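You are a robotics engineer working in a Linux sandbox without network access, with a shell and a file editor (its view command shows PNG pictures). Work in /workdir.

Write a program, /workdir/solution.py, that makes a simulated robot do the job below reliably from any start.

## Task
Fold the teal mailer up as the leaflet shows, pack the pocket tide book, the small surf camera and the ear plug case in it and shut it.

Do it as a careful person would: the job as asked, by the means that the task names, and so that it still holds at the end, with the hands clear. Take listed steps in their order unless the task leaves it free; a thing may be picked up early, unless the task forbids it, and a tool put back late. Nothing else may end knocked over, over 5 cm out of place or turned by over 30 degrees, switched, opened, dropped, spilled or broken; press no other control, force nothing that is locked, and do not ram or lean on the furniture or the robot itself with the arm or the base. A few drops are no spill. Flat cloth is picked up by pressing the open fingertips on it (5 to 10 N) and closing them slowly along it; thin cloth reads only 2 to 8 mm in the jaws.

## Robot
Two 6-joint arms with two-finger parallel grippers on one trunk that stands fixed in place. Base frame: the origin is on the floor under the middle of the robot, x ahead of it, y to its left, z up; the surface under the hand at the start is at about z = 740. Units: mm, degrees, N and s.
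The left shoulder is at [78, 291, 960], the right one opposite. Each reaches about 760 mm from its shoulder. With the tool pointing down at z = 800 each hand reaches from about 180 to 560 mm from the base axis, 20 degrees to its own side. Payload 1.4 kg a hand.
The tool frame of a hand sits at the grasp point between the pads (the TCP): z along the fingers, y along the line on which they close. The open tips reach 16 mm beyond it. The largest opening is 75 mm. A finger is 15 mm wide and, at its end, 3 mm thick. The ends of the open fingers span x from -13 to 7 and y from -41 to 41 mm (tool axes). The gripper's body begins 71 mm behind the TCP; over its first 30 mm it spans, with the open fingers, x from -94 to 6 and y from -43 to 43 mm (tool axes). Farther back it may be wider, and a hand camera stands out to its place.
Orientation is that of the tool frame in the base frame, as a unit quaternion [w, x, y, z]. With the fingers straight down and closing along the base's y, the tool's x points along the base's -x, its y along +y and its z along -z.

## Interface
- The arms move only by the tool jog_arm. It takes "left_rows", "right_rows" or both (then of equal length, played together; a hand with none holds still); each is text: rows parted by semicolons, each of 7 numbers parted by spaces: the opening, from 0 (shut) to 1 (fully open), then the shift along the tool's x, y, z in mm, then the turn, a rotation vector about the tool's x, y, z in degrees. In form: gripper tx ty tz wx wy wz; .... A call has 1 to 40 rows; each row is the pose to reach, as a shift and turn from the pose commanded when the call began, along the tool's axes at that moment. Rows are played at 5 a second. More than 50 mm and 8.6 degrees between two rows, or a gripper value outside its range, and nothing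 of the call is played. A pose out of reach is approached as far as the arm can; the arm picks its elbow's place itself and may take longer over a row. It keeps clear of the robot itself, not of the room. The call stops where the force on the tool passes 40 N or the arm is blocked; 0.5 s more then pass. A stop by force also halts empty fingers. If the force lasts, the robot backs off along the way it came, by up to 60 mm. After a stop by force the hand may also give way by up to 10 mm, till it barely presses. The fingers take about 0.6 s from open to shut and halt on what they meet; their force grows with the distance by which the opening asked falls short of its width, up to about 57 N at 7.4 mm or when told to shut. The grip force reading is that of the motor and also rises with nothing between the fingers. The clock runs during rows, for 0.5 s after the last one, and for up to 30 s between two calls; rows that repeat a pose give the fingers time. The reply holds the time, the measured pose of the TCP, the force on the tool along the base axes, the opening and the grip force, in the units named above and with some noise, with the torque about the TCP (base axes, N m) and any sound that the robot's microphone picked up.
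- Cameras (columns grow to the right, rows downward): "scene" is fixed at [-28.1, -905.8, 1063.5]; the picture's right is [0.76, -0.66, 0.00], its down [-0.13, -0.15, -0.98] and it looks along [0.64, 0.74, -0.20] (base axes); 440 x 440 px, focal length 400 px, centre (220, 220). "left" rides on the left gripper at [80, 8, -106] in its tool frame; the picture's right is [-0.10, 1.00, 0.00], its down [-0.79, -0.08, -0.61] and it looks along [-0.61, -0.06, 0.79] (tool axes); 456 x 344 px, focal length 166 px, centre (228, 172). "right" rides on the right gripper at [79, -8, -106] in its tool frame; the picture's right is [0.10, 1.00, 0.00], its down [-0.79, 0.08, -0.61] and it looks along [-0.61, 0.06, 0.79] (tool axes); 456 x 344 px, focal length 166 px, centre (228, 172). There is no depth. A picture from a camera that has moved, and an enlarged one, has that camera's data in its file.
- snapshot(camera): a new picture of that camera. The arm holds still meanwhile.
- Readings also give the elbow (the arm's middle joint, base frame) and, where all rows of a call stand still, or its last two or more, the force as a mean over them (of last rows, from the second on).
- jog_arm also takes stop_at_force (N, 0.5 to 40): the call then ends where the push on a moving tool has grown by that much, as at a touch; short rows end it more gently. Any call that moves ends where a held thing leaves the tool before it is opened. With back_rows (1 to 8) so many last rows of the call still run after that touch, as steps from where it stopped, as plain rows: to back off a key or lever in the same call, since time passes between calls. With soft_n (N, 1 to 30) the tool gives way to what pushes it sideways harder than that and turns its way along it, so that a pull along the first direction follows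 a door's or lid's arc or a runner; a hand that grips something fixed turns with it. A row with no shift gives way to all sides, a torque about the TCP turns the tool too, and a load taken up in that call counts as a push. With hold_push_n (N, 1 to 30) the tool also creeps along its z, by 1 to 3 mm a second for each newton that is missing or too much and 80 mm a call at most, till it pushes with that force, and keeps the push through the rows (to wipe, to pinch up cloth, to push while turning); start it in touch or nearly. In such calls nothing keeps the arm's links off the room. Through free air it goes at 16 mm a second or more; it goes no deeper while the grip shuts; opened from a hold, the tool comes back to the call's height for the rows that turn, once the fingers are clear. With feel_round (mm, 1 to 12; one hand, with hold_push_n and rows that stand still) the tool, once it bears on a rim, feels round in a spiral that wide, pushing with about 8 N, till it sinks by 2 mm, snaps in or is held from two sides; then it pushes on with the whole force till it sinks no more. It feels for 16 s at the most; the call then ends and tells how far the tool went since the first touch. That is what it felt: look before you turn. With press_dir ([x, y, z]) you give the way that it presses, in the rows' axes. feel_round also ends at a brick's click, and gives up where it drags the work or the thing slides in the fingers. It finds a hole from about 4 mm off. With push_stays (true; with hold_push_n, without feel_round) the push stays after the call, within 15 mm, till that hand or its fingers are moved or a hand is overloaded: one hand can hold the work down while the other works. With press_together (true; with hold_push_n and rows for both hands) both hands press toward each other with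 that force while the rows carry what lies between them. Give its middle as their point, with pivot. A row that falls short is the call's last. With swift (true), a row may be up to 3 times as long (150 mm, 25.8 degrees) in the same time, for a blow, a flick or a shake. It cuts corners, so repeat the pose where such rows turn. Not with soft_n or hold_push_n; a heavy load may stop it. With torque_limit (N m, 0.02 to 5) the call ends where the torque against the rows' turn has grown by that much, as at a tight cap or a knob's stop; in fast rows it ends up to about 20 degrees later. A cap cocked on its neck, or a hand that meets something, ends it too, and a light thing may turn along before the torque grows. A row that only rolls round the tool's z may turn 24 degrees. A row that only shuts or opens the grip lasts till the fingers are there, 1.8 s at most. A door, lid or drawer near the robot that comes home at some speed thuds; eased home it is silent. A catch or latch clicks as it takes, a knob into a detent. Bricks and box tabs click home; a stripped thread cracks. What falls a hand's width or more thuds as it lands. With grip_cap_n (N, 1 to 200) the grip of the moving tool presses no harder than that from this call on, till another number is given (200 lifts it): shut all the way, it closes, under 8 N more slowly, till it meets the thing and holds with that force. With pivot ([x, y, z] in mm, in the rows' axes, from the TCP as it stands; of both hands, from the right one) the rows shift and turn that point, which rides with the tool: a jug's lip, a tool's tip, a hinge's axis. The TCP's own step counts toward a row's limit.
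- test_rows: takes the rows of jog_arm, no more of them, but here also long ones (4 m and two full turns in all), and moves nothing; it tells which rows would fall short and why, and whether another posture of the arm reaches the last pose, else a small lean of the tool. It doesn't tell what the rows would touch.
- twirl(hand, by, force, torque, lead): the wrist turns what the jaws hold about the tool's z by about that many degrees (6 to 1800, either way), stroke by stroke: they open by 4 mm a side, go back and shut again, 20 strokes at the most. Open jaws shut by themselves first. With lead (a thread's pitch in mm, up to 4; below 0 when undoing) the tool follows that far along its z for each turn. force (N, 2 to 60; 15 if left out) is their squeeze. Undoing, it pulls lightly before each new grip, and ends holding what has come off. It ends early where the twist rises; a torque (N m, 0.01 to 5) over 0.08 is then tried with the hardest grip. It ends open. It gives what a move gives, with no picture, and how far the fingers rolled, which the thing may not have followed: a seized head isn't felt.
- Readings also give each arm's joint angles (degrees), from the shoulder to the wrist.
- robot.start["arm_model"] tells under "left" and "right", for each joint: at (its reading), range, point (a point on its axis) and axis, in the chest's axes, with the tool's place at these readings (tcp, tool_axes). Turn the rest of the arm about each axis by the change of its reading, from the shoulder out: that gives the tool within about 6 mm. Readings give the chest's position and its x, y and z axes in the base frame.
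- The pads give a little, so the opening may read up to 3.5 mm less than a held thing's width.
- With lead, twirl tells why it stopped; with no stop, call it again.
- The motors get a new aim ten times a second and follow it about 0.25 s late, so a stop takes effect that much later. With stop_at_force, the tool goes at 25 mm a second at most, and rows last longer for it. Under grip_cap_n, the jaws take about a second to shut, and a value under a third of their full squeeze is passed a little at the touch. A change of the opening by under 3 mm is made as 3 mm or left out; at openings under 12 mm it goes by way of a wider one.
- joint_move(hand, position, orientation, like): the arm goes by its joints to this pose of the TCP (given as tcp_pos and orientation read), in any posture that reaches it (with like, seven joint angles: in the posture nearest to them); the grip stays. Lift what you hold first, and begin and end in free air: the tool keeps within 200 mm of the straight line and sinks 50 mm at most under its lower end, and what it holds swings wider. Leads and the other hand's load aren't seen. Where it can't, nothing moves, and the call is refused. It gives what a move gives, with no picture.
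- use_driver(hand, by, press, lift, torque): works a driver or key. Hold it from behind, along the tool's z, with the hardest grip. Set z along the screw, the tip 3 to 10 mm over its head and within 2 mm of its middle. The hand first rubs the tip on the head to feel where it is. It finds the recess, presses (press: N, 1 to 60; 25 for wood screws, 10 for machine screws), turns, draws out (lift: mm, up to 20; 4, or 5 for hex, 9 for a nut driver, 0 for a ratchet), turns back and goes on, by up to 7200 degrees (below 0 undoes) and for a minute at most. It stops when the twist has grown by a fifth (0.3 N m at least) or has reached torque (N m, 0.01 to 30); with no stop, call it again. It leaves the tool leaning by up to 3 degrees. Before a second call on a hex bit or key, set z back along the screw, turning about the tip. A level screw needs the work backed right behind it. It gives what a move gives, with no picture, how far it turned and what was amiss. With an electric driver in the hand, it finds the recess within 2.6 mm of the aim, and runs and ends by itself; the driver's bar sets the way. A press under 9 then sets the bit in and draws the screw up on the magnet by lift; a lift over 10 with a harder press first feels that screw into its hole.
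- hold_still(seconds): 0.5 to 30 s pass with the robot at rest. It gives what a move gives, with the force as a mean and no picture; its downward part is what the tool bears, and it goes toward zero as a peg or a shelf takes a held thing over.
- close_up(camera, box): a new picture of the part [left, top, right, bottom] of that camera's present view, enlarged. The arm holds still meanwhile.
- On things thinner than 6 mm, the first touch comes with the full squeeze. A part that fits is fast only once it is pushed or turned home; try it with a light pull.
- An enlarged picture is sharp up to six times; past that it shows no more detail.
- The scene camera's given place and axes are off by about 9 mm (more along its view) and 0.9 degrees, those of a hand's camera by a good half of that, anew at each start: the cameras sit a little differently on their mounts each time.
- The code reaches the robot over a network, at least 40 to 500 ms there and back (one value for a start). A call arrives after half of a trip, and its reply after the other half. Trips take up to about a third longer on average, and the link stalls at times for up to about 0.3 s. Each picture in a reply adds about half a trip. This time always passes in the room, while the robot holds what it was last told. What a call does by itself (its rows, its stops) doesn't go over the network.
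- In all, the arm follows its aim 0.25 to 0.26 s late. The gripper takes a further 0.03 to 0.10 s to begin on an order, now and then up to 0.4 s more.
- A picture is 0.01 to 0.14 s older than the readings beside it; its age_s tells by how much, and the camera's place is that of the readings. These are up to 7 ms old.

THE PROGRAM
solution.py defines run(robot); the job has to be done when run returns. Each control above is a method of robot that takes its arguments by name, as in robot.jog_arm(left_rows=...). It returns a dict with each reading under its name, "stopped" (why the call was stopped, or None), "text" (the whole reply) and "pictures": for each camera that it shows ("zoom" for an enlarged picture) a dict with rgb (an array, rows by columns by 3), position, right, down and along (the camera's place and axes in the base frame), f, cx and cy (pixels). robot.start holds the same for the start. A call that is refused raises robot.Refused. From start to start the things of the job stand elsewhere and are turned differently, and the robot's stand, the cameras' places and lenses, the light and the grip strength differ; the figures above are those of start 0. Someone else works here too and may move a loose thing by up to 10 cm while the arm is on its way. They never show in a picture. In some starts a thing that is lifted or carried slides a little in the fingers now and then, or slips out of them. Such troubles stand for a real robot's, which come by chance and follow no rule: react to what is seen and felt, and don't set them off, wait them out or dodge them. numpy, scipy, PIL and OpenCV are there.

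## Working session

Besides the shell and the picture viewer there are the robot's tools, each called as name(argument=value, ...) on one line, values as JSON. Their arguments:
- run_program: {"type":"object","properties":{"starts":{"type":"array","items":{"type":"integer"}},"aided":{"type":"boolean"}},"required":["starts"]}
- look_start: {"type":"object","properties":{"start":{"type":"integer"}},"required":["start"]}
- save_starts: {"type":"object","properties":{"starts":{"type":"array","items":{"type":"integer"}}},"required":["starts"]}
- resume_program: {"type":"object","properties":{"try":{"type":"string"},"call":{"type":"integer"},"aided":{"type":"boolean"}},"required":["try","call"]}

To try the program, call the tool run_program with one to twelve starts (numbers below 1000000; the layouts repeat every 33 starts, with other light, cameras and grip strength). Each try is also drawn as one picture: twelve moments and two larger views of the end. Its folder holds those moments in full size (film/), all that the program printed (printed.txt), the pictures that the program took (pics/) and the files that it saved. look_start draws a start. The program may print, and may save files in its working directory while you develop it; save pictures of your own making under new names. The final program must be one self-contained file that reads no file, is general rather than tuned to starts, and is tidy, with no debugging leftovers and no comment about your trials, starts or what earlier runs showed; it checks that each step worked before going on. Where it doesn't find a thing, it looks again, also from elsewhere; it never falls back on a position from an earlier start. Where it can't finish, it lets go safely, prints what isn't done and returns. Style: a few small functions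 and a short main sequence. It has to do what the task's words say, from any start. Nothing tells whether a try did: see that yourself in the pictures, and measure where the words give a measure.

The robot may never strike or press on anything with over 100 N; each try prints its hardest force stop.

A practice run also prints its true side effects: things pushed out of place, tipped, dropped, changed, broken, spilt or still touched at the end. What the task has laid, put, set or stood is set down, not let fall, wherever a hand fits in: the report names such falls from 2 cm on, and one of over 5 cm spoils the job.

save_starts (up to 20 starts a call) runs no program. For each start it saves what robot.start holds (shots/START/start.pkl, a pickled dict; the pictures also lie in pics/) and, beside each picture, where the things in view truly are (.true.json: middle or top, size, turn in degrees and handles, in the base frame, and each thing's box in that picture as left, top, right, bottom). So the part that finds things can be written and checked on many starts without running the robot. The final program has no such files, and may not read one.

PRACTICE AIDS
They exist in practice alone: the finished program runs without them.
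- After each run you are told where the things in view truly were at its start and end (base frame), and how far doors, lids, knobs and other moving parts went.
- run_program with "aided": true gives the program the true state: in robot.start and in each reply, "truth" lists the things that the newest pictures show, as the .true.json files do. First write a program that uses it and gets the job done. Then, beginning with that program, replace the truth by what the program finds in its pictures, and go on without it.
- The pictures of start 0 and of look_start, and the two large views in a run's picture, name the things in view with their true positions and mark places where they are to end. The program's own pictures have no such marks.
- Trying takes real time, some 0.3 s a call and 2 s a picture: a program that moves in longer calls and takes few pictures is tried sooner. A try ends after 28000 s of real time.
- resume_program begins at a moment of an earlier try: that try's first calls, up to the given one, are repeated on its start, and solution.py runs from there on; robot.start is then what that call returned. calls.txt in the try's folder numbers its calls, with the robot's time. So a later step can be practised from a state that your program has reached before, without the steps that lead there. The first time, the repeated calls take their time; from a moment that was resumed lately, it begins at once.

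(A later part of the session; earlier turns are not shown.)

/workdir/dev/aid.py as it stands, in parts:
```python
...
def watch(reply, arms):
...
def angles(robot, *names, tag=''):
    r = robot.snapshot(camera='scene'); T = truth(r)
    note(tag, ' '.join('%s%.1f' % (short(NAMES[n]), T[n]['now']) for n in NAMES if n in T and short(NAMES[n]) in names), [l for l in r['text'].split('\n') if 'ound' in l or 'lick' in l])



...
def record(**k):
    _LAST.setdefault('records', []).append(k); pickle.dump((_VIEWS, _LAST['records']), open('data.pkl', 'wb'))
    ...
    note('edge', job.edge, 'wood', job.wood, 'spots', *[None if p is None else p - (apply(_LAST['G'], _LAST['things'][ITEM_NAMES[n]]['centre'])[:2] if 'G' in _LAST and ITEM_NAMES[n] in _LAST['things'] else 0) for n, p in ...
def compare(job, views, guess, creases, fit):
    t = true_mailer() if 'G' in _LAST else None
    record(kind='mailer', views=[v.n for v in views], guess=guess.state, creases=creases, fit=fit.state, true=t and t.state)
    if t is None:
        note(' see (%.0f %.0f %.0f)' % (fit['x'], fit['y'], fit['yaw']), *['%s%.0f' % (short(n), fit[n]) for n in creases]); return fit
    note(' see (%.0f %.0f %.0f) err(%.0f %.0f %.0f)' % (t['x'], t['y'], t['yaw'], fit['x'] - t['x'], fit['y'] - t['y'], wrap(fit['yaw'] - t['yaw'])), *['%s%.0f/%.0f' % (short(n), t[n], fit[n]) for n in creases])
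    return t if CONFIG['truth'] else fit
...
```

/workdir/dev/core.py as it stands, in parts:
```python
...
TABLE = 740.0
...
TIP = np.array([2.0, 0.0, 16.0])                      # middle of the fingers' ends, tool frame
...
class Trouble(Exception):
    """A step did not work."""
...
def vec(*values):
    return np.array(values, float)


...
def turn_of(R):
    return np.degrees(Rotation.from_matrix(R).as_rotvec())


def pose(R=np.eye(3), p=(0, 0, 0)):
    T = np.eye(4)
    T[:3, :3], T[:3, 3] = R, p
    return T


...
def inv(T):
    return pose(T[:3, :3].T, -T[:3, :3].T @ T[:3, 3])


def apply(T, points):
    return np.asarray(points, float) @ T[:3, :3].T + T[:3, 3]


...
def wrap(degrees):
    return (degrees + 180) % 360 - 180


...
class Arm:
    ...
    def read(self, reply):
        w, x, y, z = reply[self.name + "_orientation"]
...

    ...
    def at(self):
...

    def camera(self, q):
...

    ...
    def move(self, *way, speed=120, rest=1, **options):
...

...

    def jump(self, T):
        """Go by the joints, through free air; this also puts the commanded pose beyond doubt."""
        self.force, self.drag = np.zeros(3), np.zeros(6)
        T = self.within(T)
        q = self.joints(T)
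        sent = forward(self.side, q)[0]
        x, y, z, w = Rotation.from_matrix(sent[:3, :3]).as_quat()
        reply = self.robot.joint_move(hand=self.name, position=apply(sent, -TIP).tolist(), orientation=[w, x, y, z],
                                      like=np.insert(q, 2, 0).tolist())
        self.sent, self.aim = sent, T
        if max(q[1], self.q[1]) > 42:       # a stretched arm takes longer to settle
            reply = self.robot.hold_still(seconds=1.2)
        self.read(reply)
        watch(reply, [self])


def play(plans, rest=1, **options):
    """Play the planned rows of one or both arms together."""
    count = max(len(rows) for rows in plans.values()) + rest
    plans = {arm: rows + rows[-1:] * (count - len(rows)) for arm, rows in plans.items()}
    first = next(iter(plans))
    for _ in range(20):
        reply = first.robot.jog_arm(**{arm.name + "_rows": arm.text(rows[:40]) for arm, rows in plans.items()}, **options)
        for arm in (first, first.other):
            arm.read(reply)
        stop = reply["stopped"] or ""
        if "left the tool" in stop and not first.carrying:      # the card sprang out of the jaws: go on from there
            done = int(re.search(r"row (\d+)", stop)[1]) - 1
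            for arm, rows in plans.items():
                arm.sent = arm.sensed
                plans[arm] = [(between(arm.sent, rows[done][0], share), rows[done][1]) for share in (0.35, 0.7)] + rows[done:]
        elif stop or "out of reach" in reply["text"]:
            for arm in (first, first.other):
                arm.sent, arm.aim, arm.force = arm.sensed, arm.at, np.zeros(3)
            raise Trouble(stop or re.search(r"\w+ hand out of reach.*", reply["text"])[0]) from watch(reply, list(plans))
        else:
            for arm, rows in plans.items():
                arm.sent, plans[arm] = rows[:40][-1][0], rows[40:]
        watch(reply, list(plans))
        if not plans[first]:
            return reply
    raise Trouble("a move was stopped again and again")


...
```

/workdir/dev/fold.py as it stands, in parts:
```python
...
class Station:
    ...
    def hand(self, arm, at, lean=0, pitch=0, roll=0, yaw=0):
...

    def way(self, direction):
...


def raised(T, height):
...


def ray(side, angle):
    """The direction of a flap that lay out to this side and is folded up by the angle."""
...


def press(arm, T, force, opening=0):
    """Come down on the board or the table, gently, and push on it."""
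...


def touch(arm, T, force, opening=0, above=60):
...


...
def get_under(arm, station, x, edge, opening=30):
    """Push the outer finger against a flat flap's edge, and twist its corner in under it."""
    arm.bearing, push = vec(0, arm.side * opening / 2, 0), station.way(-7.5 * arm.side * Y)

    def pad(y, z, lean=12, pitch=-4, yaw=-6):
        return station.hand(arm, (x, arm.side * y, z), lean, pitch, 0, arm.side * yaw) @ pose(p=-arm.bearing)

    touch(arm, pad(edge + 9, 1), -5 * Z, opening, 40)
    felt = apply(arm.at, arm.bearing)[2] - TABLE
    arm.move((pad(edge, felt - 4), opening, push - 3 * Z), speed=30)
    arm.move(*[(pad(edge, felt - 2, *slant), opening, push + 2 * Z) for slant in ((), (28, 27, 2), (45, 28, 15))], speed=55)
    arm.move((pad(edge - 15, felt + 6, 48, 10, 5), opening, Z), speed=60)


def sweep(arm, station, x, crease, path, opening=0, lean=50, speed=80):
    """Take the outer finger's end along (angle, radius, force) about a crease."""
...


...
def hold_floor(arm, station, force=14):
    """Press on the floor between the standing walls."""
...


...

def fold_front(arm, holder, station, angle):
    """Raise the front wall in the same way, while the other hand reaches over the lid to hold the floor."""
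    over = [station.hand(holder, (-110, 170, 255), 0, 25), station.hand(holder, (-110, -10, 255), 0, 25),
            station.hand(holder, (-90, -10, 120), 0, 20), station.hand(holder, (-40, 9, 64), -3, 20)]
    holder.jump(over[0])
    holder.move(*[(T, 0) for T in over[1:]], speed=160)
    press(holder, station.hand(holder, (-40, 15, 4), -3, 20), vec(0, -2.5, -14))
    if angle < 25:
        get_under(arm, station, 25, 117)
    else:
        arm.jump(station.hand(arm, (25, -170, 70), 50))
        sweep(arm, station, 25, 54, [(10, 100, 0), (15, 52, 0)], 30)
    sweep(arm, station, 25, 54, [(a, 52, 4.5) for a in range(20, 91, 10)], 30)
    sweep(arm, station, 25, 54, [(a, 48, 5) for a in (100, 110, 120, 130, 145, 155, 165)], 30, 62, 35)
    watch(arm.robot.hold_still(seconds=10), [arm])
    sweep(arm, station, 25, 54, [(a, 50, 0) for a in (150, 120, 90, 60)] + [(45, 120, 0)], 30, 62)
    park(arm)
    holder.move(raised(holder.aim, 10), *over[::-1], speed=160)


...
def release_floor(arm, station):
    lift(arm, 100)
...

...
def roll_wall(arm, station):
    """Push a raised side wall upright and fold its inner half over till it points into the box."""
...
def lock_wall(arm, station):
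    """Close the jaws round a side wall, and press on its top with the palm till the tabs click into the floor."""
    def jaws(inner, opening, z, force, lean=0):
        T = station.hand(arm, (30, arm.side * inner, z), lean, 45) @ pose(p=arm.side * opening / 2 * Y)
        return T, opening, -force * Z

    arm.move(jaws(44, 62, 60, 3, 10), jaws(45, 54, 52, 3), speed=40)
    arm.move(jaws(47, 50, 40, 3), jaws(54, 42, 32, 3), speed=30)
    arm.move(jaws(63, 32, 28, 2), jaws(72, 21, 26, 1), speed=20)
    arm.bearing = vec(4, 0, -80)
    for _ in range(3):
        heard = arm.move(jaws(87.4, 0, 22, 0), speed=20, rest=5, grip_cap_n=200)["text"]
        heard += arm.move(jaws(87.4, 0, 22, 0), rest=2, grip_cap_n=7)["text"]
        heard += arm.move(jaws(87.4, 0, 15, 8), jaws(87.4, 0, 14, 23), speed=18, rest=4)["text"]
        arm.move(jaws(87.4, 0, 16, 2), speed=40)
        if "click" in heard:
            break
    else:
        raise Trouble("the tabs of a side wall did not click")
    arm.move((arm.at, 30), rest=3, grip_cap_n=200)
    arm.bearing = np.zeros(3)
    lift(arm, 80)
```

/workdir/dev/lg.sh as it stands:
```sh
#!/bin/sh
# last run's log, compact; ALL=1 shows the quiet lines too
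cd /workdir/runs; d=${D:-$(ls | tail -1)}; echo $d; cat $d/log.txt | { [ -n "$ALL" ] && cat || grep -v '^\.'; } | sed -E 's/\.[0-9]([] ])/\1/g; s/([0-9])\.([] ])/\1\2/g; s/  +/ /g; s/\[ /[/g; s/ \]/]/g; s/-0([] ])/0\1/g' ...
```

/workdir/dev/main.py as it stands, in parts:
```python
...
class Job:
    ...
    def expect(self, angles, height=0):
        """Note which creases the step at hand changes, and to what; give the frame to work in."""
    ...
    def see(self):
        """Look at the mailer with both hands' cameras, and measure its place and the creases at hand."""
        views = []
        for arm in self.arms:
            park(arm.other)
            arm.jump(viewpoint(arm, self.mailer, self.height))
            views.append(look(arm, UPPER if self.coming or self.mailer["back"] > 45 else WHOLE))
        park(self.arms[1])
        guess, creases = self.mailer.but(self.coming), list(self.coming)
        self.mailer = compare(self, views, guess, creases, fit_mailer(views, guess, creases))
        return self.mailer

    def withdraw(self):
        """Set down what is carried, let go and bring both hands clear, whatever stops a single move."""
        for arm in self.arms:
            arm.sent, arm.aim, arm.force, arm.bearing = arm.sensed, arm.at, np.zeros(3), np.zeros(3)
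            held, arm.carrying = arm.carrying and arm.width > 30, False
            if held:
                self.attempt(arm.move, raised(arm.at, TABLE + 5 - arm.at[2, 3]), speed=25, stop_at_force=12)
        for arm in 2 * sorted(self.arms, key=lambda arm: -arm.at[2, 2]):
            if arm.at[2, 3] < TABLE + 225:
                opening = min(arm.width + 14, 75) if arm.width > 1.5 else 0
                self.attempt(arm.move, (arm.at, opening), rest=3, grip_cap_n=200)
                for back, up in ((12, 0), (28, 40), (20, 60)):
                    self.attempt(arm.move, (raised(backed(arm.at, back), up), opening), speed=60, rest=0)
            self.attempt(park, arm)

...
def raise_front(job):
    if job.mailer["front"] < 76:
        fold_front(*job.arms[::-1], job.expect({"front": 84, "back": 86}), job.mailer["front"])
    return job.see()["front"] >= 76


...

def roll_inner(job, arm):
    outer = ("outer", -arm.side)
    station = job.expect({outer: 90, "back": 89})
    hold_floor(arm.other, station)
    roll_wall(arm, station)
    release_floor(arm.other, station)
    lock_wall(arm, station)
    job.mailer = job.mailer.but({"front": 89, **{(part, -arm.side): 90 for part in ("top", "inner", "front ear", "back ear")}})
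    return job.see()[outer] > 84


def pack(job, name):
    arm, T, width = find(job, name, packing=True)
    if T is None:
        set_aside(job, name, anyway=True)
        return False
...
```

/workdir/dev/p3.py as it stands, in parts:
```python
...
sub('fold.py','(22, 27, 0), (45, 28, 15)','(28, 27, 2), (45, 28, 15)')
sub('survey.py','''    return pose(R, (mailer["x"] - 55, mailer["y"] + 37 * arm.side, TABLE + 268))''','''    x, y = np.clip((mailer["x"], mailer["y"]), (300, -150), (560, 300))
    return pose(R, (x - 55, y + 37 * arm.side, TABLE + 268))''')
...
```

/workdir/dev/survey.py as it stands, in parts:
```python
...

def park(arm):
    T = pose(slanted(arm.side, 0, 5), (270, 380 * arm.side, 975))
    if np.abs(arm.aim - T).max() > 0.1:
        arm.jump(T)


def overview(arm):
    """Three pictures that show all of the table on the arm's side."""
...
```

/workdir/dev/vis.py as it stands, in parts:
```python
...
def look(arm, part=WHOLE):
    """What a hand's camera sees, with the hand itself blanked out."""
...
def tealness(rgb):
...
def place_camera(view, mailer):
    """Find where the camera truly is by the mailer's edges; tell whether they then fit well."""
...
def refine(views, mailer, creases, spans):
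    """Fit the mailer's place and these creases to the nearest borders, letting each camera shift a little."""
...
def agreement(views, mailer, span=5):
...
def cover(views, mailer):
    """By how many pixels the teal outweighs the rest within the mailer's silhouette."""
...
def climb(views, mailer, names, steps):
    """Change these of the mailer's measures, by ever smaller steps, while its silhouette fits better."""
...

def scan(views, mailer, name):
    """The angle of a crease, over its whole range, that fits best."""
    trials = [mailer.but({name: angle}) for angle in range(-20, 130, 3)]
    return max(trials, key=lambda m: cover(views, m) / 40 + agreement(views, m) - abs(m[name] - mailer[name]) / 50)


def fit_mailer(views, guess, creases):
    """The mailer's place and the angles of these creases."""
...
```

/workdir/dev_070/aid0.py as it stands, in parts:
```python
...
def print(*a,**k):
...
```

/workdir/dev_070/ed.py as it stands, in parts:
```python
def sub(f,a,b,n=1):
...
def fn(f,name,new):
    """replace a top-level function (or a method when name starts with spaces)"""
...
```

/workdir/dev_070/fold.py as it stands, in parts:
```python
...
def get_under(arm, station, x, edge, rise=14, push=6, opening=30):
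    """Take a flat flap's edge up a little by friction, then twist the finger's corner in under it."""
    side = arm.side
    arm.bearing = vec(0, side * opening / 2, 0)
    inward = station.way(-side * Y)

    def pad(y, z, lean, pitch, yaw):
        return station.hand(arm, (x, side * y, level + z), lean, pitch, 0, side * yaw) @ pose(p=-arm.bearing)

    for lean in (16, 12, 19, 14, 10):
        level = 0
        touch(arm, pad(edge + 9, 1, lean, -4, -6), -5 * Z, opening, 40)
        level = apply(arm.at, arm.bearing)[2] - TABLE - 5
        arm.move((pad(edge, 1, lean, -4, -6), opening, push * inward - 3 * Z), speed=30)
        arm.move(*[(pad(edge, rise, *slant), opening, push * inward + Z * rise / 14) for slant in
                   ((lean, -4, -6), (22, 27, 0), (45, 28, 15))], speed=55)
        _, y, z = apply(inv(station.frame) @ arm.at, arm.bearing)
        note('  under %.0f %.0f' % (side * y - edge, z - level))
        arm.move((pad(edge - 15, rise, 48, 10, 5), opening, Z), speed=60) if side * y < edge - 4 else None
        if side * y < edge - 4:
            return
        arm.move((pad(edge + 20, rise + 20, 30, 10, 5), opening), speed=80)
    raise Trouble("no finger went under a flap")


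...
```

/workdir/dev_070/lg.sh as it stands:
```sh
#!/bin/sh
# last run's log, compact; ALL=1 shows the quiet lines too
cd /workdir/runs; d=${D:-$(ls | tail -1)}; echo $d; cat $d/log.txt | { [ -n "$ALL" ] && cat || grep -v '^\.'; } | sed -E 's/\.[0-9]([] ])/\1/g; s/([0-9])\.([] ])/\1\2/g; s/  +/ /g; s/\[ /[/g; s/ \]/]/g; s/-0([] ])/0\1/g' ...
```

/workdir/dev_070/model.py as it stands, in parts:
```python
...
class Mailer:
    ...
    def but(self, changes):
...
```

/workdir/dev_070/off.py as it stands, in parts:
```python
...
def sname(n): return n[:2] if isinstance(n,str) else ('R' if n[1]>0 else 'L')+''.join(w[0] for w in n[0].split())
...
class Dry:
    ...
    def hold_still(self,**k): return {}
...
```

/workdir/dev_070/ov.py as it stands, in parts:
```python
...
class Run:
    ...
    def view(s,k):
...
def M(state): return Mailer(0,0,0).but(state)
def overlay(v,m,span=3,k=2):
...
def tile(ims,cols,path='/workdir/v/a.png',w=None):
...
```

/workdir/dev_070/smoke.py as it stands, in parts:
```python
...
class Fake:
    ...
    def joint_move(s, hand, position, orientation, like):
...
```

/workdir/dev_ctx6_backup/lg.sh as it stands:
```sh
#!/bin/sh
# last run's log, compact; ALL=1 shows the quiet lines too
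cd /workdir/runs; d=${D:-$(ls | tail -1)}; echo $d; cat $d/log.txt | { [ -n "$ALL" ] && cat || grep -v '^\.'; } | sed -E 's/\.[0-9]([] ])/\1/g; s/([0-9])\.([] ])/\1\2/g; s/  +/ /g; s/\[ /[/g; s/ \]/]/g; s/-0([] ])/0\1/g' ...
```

```bash
cd /workdir/dev; cat t17.py t16.py; D=078_start22 ALL=1 W=150 ./lg.sh 800 | grep -A44 "^stroke" | grep -v "w0 *$" | head -40; python3 - <<'E'
from ov import *
r=Run('078_start22'); R=[x for x in r.records if x['kind']=='mailer']
ims=[]
for x in R[1:4:2]:
    for k in x['views']:
        v=r.view(k); ims.append(overlay(v,M(x['true']),3,1)); print(v.q)
        g=v.at; ok=place_camera(v,M(x['true'])); print(ok,(v.at-g)[:3,3],turn_of(v.at[:3,:3]@g[:3,:3].T))
tile(ims,4,w=400)
E
```

```text
from ov import *
import time
ims=[]
for arg in sys.argv[1:]:
  n,*sel=arg.split(':'); r=Run(n); R=[x for x in r.records if x['kind']=='mailer']
  for i,x in enumerate(R):
    if sel and str(i) not in sel: continue
    vs=[r.view(k) for k in x['views']]; t0=time.time(); f=fit_mailer(vs,M(x['guess']),x['creases']); t=M(x['true'] or x['fit'])
    print(n,i,'err(%.0f %.0f %.1f)'%(f['x']-t['x'],f['y']-t['y'],wrap(f['yaw']-t['yaw'])),*['%s%.0f/%.0f'%(sname(c),t[c],f[c]) for c in x['creases']],'%.1fs'%(time.time()-t0))
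    if sel: ims+=[overlay(v,f,3,1) for v in vs]
if ims: tile(ims,4,w=456)
from ov import *
r=Run(sys.argv[1]); R=[x for x in r.records if x['kind']=='mailer']; ims=[]
for i in map(int,sys.argv[2:]):
    x=R[i]; print(i,x['creases'],x['views'])
    for k in x['views']: ims.append(overlay(r.view(k),M(x['true']),3,1))
tile(ims,4,w=456)
stroke [406 52 -76] [465 75 0]
.t189 l[434 212 787] e[-3 0 1] F[-2 0 0] w75
 touch left -3 6.5
.t194 r[374 -106 786] e[-1 2 0] F[-6 -2 0] w75
 touch right -3 3.7
.t207 l[357 145 746] e[33 9 5] F[7 2 3] w0 r[597 9 749] e[-8 -4 7] F[5 3 4] w0 M(484 35 -26 t0)
.t208 l[348 132 746] e[24 -3 5] F[2 4 4] w0 r[603 20 748] e[-2 6 7] F[4 1 3] w0 M(488 32 -20 t0)
.t210 l[320 146 787] e[4 2 0] F[-1 0 -1] w0 r[613 3 782] e[0 -2 -4] F[4 3 -3] w0 M(490 31 -19 t0)
 see (472 26 -20) err(4 0 -0)
stroke [476 25 -20] [460 44 -4]
 touch left -3 8.8
 touch right -3 0.4
.t242 l[336 114 749] e[13 0 7] F[2 2 7] w0 r[602 -30 745] e[6 -3 3] F[-7 -6 3] w0 M(490 44 -7 t0)
.t244 l[319 125 786] e[3 2 0] F[0 0 -2] w0 r[606 -37 790] e[2 -2 3] F[-2 -1 -2] w0 M(486 46 -7 t0)
 see (468 41 -8) err(16 13 0)
stroke [483 53 -7] [460 44 -3]
 touch left -3 8.5
 touch right -3 2.9
.t270 l[324 115 749] e[1 1 7] F[-2 3 4] w0 r[600 -21 747] e[3 5 5] F[-4 -4 4] w0 M(477 37 -3 t0)
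 see (458 33 -4) err(22 9 0)
stroke [480 42 -3] [460 44 -3]
 touch left -3 8.6
 touch right -3 0.5
.t299 l[321 115 749] e[-1 2 8] F[4 0 6] w0 r[601 -28 744] e[4 -2 3] F[0 -4 4] w0 M(466 36 -3 t0)
 see (447 31 -4) err(25 11 -0)
OK placing the blank t312
.stage 5 312.0
 touch right -15 -3.4
.t324 l[492 317 783] e[2 2 0] F[-5 0 0] w0 H[0 1 16]
.t325 l[488 317 753] e[-1 1 0] F[0 1 3] w30 H[1 1 15]
.t327 l[489 317 751] e[0 2 7] F[1 1 10] w30 H[0 0 16]
 touch left -5 7.7
.t329 l[488 292 754] e[0 -14 6] F[-1 5 2] w30 H[0 0 16]
.t334 l[487 289 766] e[-6 -20 9] F[1 4 2] w30 H[0 0 15] ba3 li3
.t336 l[492 292 768] e[1 -3 3] F[-4 -1 0] w30 H[1 0 16]
.t341 l[483 218 909] e[-1 0 0] F[1 2 -1] w30 H[1 0 16] ba36 li13 tu4
.t344 l[492 329 799] e[-1 0 -5] F[2 2 0] w30 H[1 -1 16] ba12 li0 tu1
.t346 l[491 293 774] e[1 0 -1] F[-6 -2 1] w0 H[1 0 16]
.t355 l[468 54 768] e[-3 8 13] F[-7 7 13] w0 H[-1 0 16] ba141 Rbe-10 Lbe-10
.t356 l[468 54 768] e[-3 8 13] F[-5 5 12] w0 H[-1 -1 15] Rbe-12 Lbe-12
[27.9 28.9 59.2 76.  89.1 -5.2]
True [-2.2  2.4  2.4] [-0.2  0.1  0.2]
[45.3 42.7 35.8 71.3 91.6 10.4]
True [-5.6  2.3 -0.1] [-0.4  0.1 -0.4]
[32.  31.5 54.  77.5 90.  -1.2]
True [2.3 3.8 4.1] [-0.1  0.4 -0.4]
[42.8 39.4 40.2 72.9 90.1  8.2]
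True [-7.8  1.7 -8.8] [-2.8  3.  -0.6]
```

View /workdir/v/a.png

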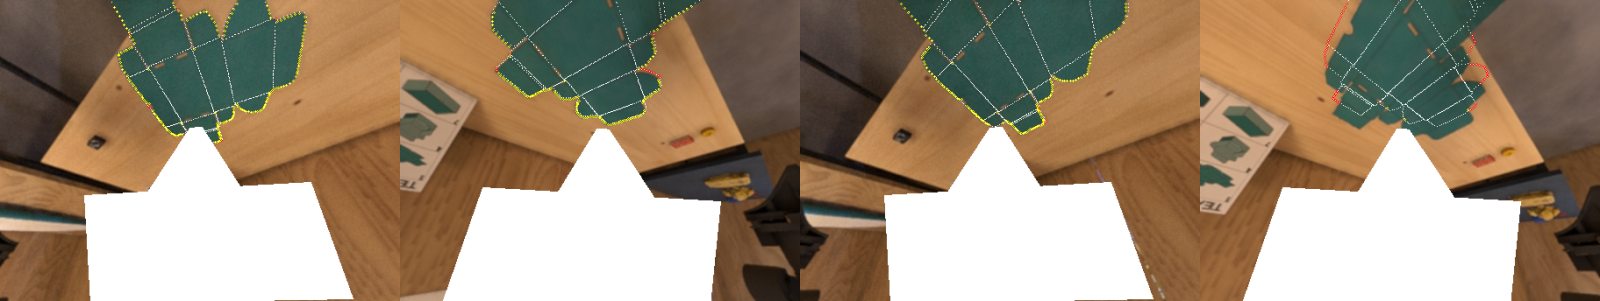

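```bash
cd /workdir/dev; D=078_start14 ALL=1 W=190 ./lg.sh 800 > /tmp/l.txt; grep -A33 "OK folding the right outer\|OK folding the left outer" /tmp/l.txt | grep -B22 "OK folding the left inner" | cut -c1-150 | head -16;  grep -A22 "OK folding the left inner" /tmp/l.txt | tail -18; grep -B8 -A12 "TROUBLE set_aside" /tmp/l.txt | cut -c1-110
```

```text
.t771 l[428 352 823] e[-3 -3 1] F[-2 -3 1] w30 H[-2 -3 18]
.t773 l[429 286 779] e[0 0 0] F[4 3 -2] w0 H[-3 -1 18]
.t777 l[427 180 853] e[-1 -2 2] F[2 2 -1] w0 H[-2 -2 18] Lbe90 Lo90 Lt4 Li3
.t780 l[451 164 802] e[-12 -7 -8] F[0 1 3] w66 H[-1 -2 18] Lt66 Li11
.t782 l[456 168 784] e[-8 1 -9] F[1 2 4] w66 H[-1 -3 19] Lt94
.t784 r[424 79 841] e[0 -1 -2] F[2 0 -3] w0
.t786 r[361 -95 891] e[0 0 1] F[3 2 0] w0 Lt96
.t788 l[461 160 786] e[-4 -3 -5] F[0 0 0] w54 M(432 106 -89 t0) Lt98 Li18
.t790 l[462 164 767] e[-4 -2 -5] F[0 -2 4] w42 M(432 103 -90 t0) Li43
.t791 l[464 168 764] e[-2 -5 -1] F[1 0 2] w21 M(433 97 -91 t0) Lt88 Li77
.t793 l[468 171 765] e[1 -8 3] F[-1 -2 4] w8 M(437 93 -91 t2) Lt70 Li110
.t795 l[468 171 765] e[2 -8 3] F[0 -1 4] w9
.t798 l[465 174 750] e[-1 -5 -3] F[-2 -1 23] w9 M(438 95 -91 t1) fr88 ba88 Lt90 Li90 |heard: click, click
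.t800 l[466 175 755] e[0 -4 0] F[1 -1 0] w9 M(434 98 -91 t1)
.t802 l[465 174 754] e[-1 0 0] F[0 1 0] w30
.t804 l[467 174 836] e[0 -1 1] F[0 0 -2] w30
.t825 l[419 102 745] e[-5 3 1] F[-2 2 22] w0
 touch left -14 2.9
.t827 r[419 -178 824] e[3 -2 2] F[-2 -1 2] w0 H[-2 3 22]
.t828 r[415 -107 776] e[-3 0 -2] F[2 -1 1] w0 H[-4 3 22]
.t832 r[421 -1 852] e[-1 2 0] F[-2 -2 1] w0 H[-4 3 22] Ro90 Rt4 Ri3
.t835 r[451 13 808] e[-7 7 -2] F[-4 -2 3] w66 H[-4 3 22] Rbe90 Rt60 Ri11
.t837 r[452 7 784] e[-7 -2 -9] F[-1 -2 3] w66 H[-5 3 22] Rt98
.t840 l[425 99 844] e[0 0 0] F[0 0 -2] w0
.t841 l[373 280 890] e[1 1 0] F[2 -1 -2] w0
.t843 r[458 18 787] e[-2 5 -4] F[-2 -3 2] w54 M(434 95 -91 t0) Ri16
.t845 r[459 12 768] e[-2 2 -3] F[0 1 2] w42 Ri42
.t846 r[461 9 765] e[0 6 -1] F[0 1 2] w23 M(436 103 -91 t0) Rt92 Ri71
.t849 r[464 8 766] e[4 10 4] F[2 3 3] w8 M(440 110 -91 t2) li0 Rt73 Ri107
.t850 r[464 8 766] e[3 10 4] F[0 2 2] w9
.t854 r[466 7 758] e[0 0 0] F[0 1 2] w9 M(441 108 -91 t2) Rt83 Ri97 |heard: click, click |stopped in row 15 (right hand): the arm was blocked; the commanded pose is now the measured one
TROUBLE roll_inner stopped in row 15 (right hand): the arm was blocked; the commanded pose is now the measured one
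AGAIN folding the right inner wall
.t856 r[465 8 757] e[0 0 -1] F[-2 0 4] w23 M(440 104 -90 t0)
 located camera [2 379 -244 122]
.t81 r[379 -247 820] e[1 -2 1] F[1 0 0] w75
 located camera [2 377 -244 122]
 err [1 2] -0
.t82 r[374 -246 763] e[-1 -1 0] F[1 0 3] w75
.t85 r[374 -246 746] e[-2 -1 2] F[-3 -3 6] w58
.t86 r[372 -247 749] e[-4 -2 -4] F[-1 0 -3] w58
.t89 r[341 -340 774] e[0 0 0] F[-2 0 0] w0 |stopped in row 9 (right hand): the held thing left the tool; the c
TROUBLE set_aside stopped in row 9 (right hand): the held thing left the tool; the commanded pose is now the m
AGAIN setting the camera aside
.t90 l[272 382 974] e[2 2 0] F[2 -1 0] w75
.t91 r[340 -340 774] e[0 0 0] F[2 0 -2] w0
.t92 r[340 -341 786] e[0 -1 0] F[-1 0 -2] w0
.t94 r[341 -341 854] e[0 0 0] F[0 2 -2] w0
.t96 r[340 -340 934] e[0 0 0] F[2 0 -2] w0
.t97 r[274 -381 975] e[4 -1 0] F[2 0 2] w0
.t99 l[335 45 1009] e[0 0 1] F[-5 4 -4] w75
.t100 l[273 382 974] e[3 2 0] F[4 1 1] w75
.t102 r[335 -26 1010] e[-1 1 2] F[-5 -5 -4] w0
.t104 r[271 -381 974] e[1 -1 0] F[3 0 2] w0
 see (392 9 -119) err(3 0 -0)
```

```bash
cd /workdir/dev
cat > p4.py <<'E'
from ed import *
sub('core.py','''        reply = self.robot.joint_move(hand=self.name, position=apply(sent, -TIP).tolist(), orientation=[w, x, y, z],
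                                      like=np.insert(q, 2, 0).tolist())
        self.sent, self.aim = sent, T
        if max(q[1], self.q[1]) > 42:       # a stretched arm takes longer to settle
            reply = self.robot.hold_still(seconds=1.2)
        self.read(reply)
        watch(reply, [self])
''','''        reply = self.robot.joint_move(hand=self.name, position=apply(sent, -TIP).tolist(), orientation=[w, x, y, z],
                                      like=np.insert(q, 2, 0).tolist())
        self.sent, self.aim = sent, T
        self.wait(settle)
        if reply["stopped"]:
            self.give_up_aim()
            raise Trouble(reply["stopped"])

    def wait(self, seconds):
        reply = self.robot.hold_still(seconds=seconds)
        self.read(reply)
        watch(reply, [self])

    def give_up_aim(self):
        """After a stop, the robot's commanded pose is the measured one."""
        self.sent, self.aim, self.force = self.sensed, self.at, np.zeros(3)
''')
sub('core.py','def jump(self, T):','def jump(self, T, settle=1.2):')
sub('core.py','''def play(plans, rest=1, **options):
    """Play the planned rows of one or both arms together."""''','''def play(plans, rest=1, may_stop=False, **options):
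    """Play the planned rows of one or both arms together; a stop is trouble unless it is allowed for."""''')
sub('core.py','''            for arm in (first, first.other):
                arm.sent, arm.aim, arm.force = arm.sensed, arm.at, np.zeros(3)
''','''            for arm in (first, first.other):
                arm.give_up_aim()
            if may_stop:
                watch(reply, list(plans))
                return reply
''')
sub('survey.py','''        arm.jump(T)


def overview''','''        arm.jump(T, 0.5)


def overview''')
sub('survey.py','''    park(arm)
    return views + [look(arm)]''','''    park(arm)
    arm.wait(0.7)
    return views + [look(arm)]''')
for f in ('fold.py','lid.py'):
    import re
    s=open(f).read(); s=re.sub(r'watch\(arm.robot.hold_still\(seconds=(\w+)\), \[arm\]\)',r'arm.wait(\1)',s); open(f,'w').write(s)
sub('fold.py','(28, 27, 2), (45, 28, 15)','(22, 27, 0), (45, 28, 15)')
fn('fold.py','fold_front','''def fold_front(arm, holder, station, mailer):
    """Raise the front wall in the same way, while the other hand reaches over the lid to hold the floor."""
    def outer_finger(y, z):
        return station.hand(arm, (25, y, z), 50) @ pose(p=25 * Y)

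    over = [station.hand(holder, (-110, 170, 255), 0, 25), station.hand(holder, (-110, -10, 255), 0, 25),
            station.hand(holder, (-90, -10, 120), 0, 20), station.hand(holder, (-40, 9, 64), -3, 20)]
    holder.jump(over[0])
    holder.move((over[1], 0), speed=160)
    if mailer["front"] < 25:        # tip the mailer back by its lid, so that a finger gets under the wall
        arm.bearing = -25 * Y
        touch(arm, outer_finger(-142, 1), -3 * Z, 50, 40)
        top = vec(-30, 46, -28) + 223 * ray(1, mailer["back"] - 8)
        inside = station.hand(holder, top * (1, 0, 1), 0, 25)
        holder.move(inside, station.hand(holder, top - 50 * Y, 0, 25), rest=0)
        holder.move(station.hand(holder, top, 0, 25), speed=40, rest=2)
        angles(arm.robot, 'fr', 'ba')
        arm.move((outer_finger(-98, apply(arm.at, arm.bearing)[2] - TABLE), 50, station.way(Y)), speed=40)
        holder.move(station.hand(holder, top - 40 * Y, 0, 25), speed=40, rest=0)
        holder.move(inside, rest=0)
        arm.move((arm.aim, 50, station.way(2 * Y)))
    holder.move(*over[2:], speed=160)
    press(holder, station.hand(holder, (-40, 15, 4), -3, 20), vec(0, -2.5, -14))
    if mailer["front"] >= 25:
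        arm.jump(station.hand(arm, (25, -170, 70), 50))
        sweep(arm, station, 25, 54, [(10, 100, 0), (15, 52, 0)], 30)
    sweep(arm, station, 25, 54, [(a, 50, 4.5) for a in range(20, 91, 10)], 30)
    sweep(arm, station, 25, 54, [(a, 48, 5) for a in (100, 110, 120, 130, 145, 155, 165)], 30, 62, 35)
    arm.wait(10)
    sweep(arm, station, 25, 54, [(a, 50, 0) for a in (150, 120, 90, 60)] + [(45, 120, 0)], 30, 62)
    park(arm)
    holder.move(raised(holder.aim, 10), *over[::-1], speed=160)
''')
sub('main.py','''job.expect({"front": 84, "back": 86}), job.mailer["front"])''','''job.expect({"front": 84, "back": 86}), job.mailer)''')
sub('fold.py','''speed=18, rest=4)["text"]''','''speed=18, rest=4, may_stop=True)["text"]''')
sub('main.py','''            arm.sent, arm.aim, arm.force, arm.bearing = arm.sensed, arm.at, np.zeros(3), np.zeros(3)
            held, arm.carrying = arm.carrying and arm.width > 30, False''','''            arm.give_up_aim()
            held, arm.carrying, arm.bearing = arm.carrying and arm.width > 30, False, np.zeros(3)''')
fn('main.py','roll_inner','''def roll_inner(job, arm):
    """Fold a side wall's inner half down over the ears, till its tabs hold it."""
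    wall = [(part, -arm.side) for part in ("outer", "top", "inner")]
    station = job.expect({**dict.fromkeys(wall, 90), "back": 89})
    if job.mailer[wall[0]] < 84:
        hold_floor(arm.other, station)
        roll_wall(arm, station)
        release_floor(arm.other, station)
        lock_wall(arm, station)
        job.mailer = job.mailer.but({"front": 89})
        if job.see()[wall[0]] < 84:
            return False
    job.mailer = job.mailer.but(dict.fromkeys(wall + [(ear, -arm.side) for ear in ("front ear", "back ear")], 90))
    return True
''')
sub('main.py','''        guess, creases = self.mailer.but(self.coming), list(self.coming)
        self.mailer = compare(self, views, guess, creases, fit_mailer(views, guess, creases))''','''        self.mailer = compare(self, views, fit_mailer(views, self.mailer, self.coming))''')
sub('aid.py','def compare(job, views, guess, creases, fit):\n','def compare(job, views, fit):\n    guess, creases = job.mailer.but(job.coming), list(job.coming)\n')
sub('aid.py',"guess=guess.state,","guess=guess.state, before=job.mailer.state, coming=job.coming,")
fn('vis.py','scan','''def scan(views, mailer, name):
    """The angle of a crease, over its whole range, that fits best."""
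    trials = [mailer.but({name: angle}) for angle in range(-20, 130 if name == "tuck" or "ear" in name[0] or name[0] == "wing" else 101, 3)]
    return max(trials, key=lambda m: cover(views, m) / 40 + agreement(views, m) - abs(m[name] - mailer[name]) / 50)
''')
fn('vis.py','fit_mailer','''def fit_mailer(views, before, expected):
    """The mailer's place and the angles of the creases that were to change to the expected ones."""
    place, creases = ["x", "y", "yaw"], list(expected)
    for view in views:
        view.teal = np.nan_to_num(np.clip((tealness(view.rgb[::2, ::2]) - 0.06) / 0.06, -1, 1))
    fits = []
    for start in (before.but(expected), before)[:1 + bool(creases)]:
        mailer = climb(views, start, place, (32, 16, 8))
        for name in creases:
            mailer = max((mailer.but({name: angle}) for angle in (mailer[name], *range(0, 91, 15))), key=lambda m: cover(views, m) // 500)
        fits.append(climb(views, mailer, place + creases, (8, 4, 2)))
    mailer = max(fits, key=lambda m: cover(views, m) + 300 * (m is fits[0]))
    own = [climb([view], mailer, place[:2], (4, 2, 1)) for view in views]
    mailer = mailer.but({name: np.mean([each[name] for each in own]) for name in place[:2]})
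    for view, each in zip(views, own):
        view.at = mailer.frame @ inv(each.frame) @ view.at
    mailer = refine(views, mailer, [], (6,))
    for name in creases:
        mailer = scan(views, mailer, name)
    return refine(views, mailer, creases, (6, 4))
''')
sub('aid.py',"record(kind='mailer', views=[v.n for v in views],","record(kind='mailer', views=[v.n for v in views], told=[v.arm.camera(v.q) for v in views],")
E
python3 p4.py; cat > t17.py <<'E'
from ov import *
import time
from multiprocessing import Pool
def one(a):
    n,i,show=a; r=Run(n); R=[x for x in r.records if x['kind']=='mailer']; x=R[i]
    vs=[r.view(k) for k in x['views']]; t0=time.time(); g=M(x['guess'])
    before=M(x['before']) if 'before' in x else g.but({c:R[i-1]['fit'][c] for c in x['creases']})
    f=fit_mailer(vs,before,{c:g[c] for c in x['creases']}); t=M(x['true'] or x['fit'])
    e=[f['x']-t['x'],f['y']-t['y']]; bad=max(np.abs(e))>5 or any(abs(t[c]-f[c])>7 and t[c]!=0 for c in x['creases'] if c[0] not in('top','inner')) or any(f[c]>8 and t[c]<2 for c in x['creases'])
    return (bad or show,' '.join([n,str(i),'err(%.0f %.0f %.1f)'%(*e,wrap(f['yaw']-t['yaw'])),*['%s%.0f/%.0f'%(sname(c),t[c],f[c]) for c in x['creases']],'%.1fs'%(time.time()-t0)]),[overlay(v,f,3,1) for v in vs] if show else [])
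jobs=[]
for arg in sys.argv[1:]:
    n,*sel=arg.split(':'); R=[x for x in Run(n).records if x['kind']=='mailer']
    jobs+=[(n,i,bool(sel)) for i in range(len(R)) if not sel or str(i) in sel]
out=Pool(2).map(one,jobs); print(*[s for b,s,_ in out if b],len(out),sep='\n'); ims=[i for o in out for i in o[2]]
if ims: tile(ims,4,w=400)
E
time python3 t17.py 070_start18 078_start0 078_start14 078_start7
```

```text
070_start18 9 err(5 -1 -0.7) Lfe95/98 Lbe85/86 fr85/74 ba92/91 4.4s
070_start18 11 err(4 -1 -0.5) Ro0/32 ba88/88 2.3s
070_start18 12 err(3 -1 -0.3) Lo0/31 ba86/85 2.3s
070_start18 20 err(1 0 -0.1) li92/102 tu88/124 2.5s
078_start14 10 err(4 0 0.2) Ro0/31 ba87/87 2.3s
078_start14 11 err(2 1 -0.8) Lo0/32 ba86/86 2.2s
078_start14 13 err(-2 0 -0.2) Ro90/97 ba88/90 2.3s
078_start14 14 err(-1 1 -0.5) Ro90/99 ba88/89 2.1s
078_start14 15 err(-0 2 -0.4) Ro90/98 ba88/90 2.2s
078_start14 17 err(-1 2 -0.4) Ro90/97 ba90/90 2.2s
58
real	0m54.077s
user	1m45.098s
sys	0m0.283s
```

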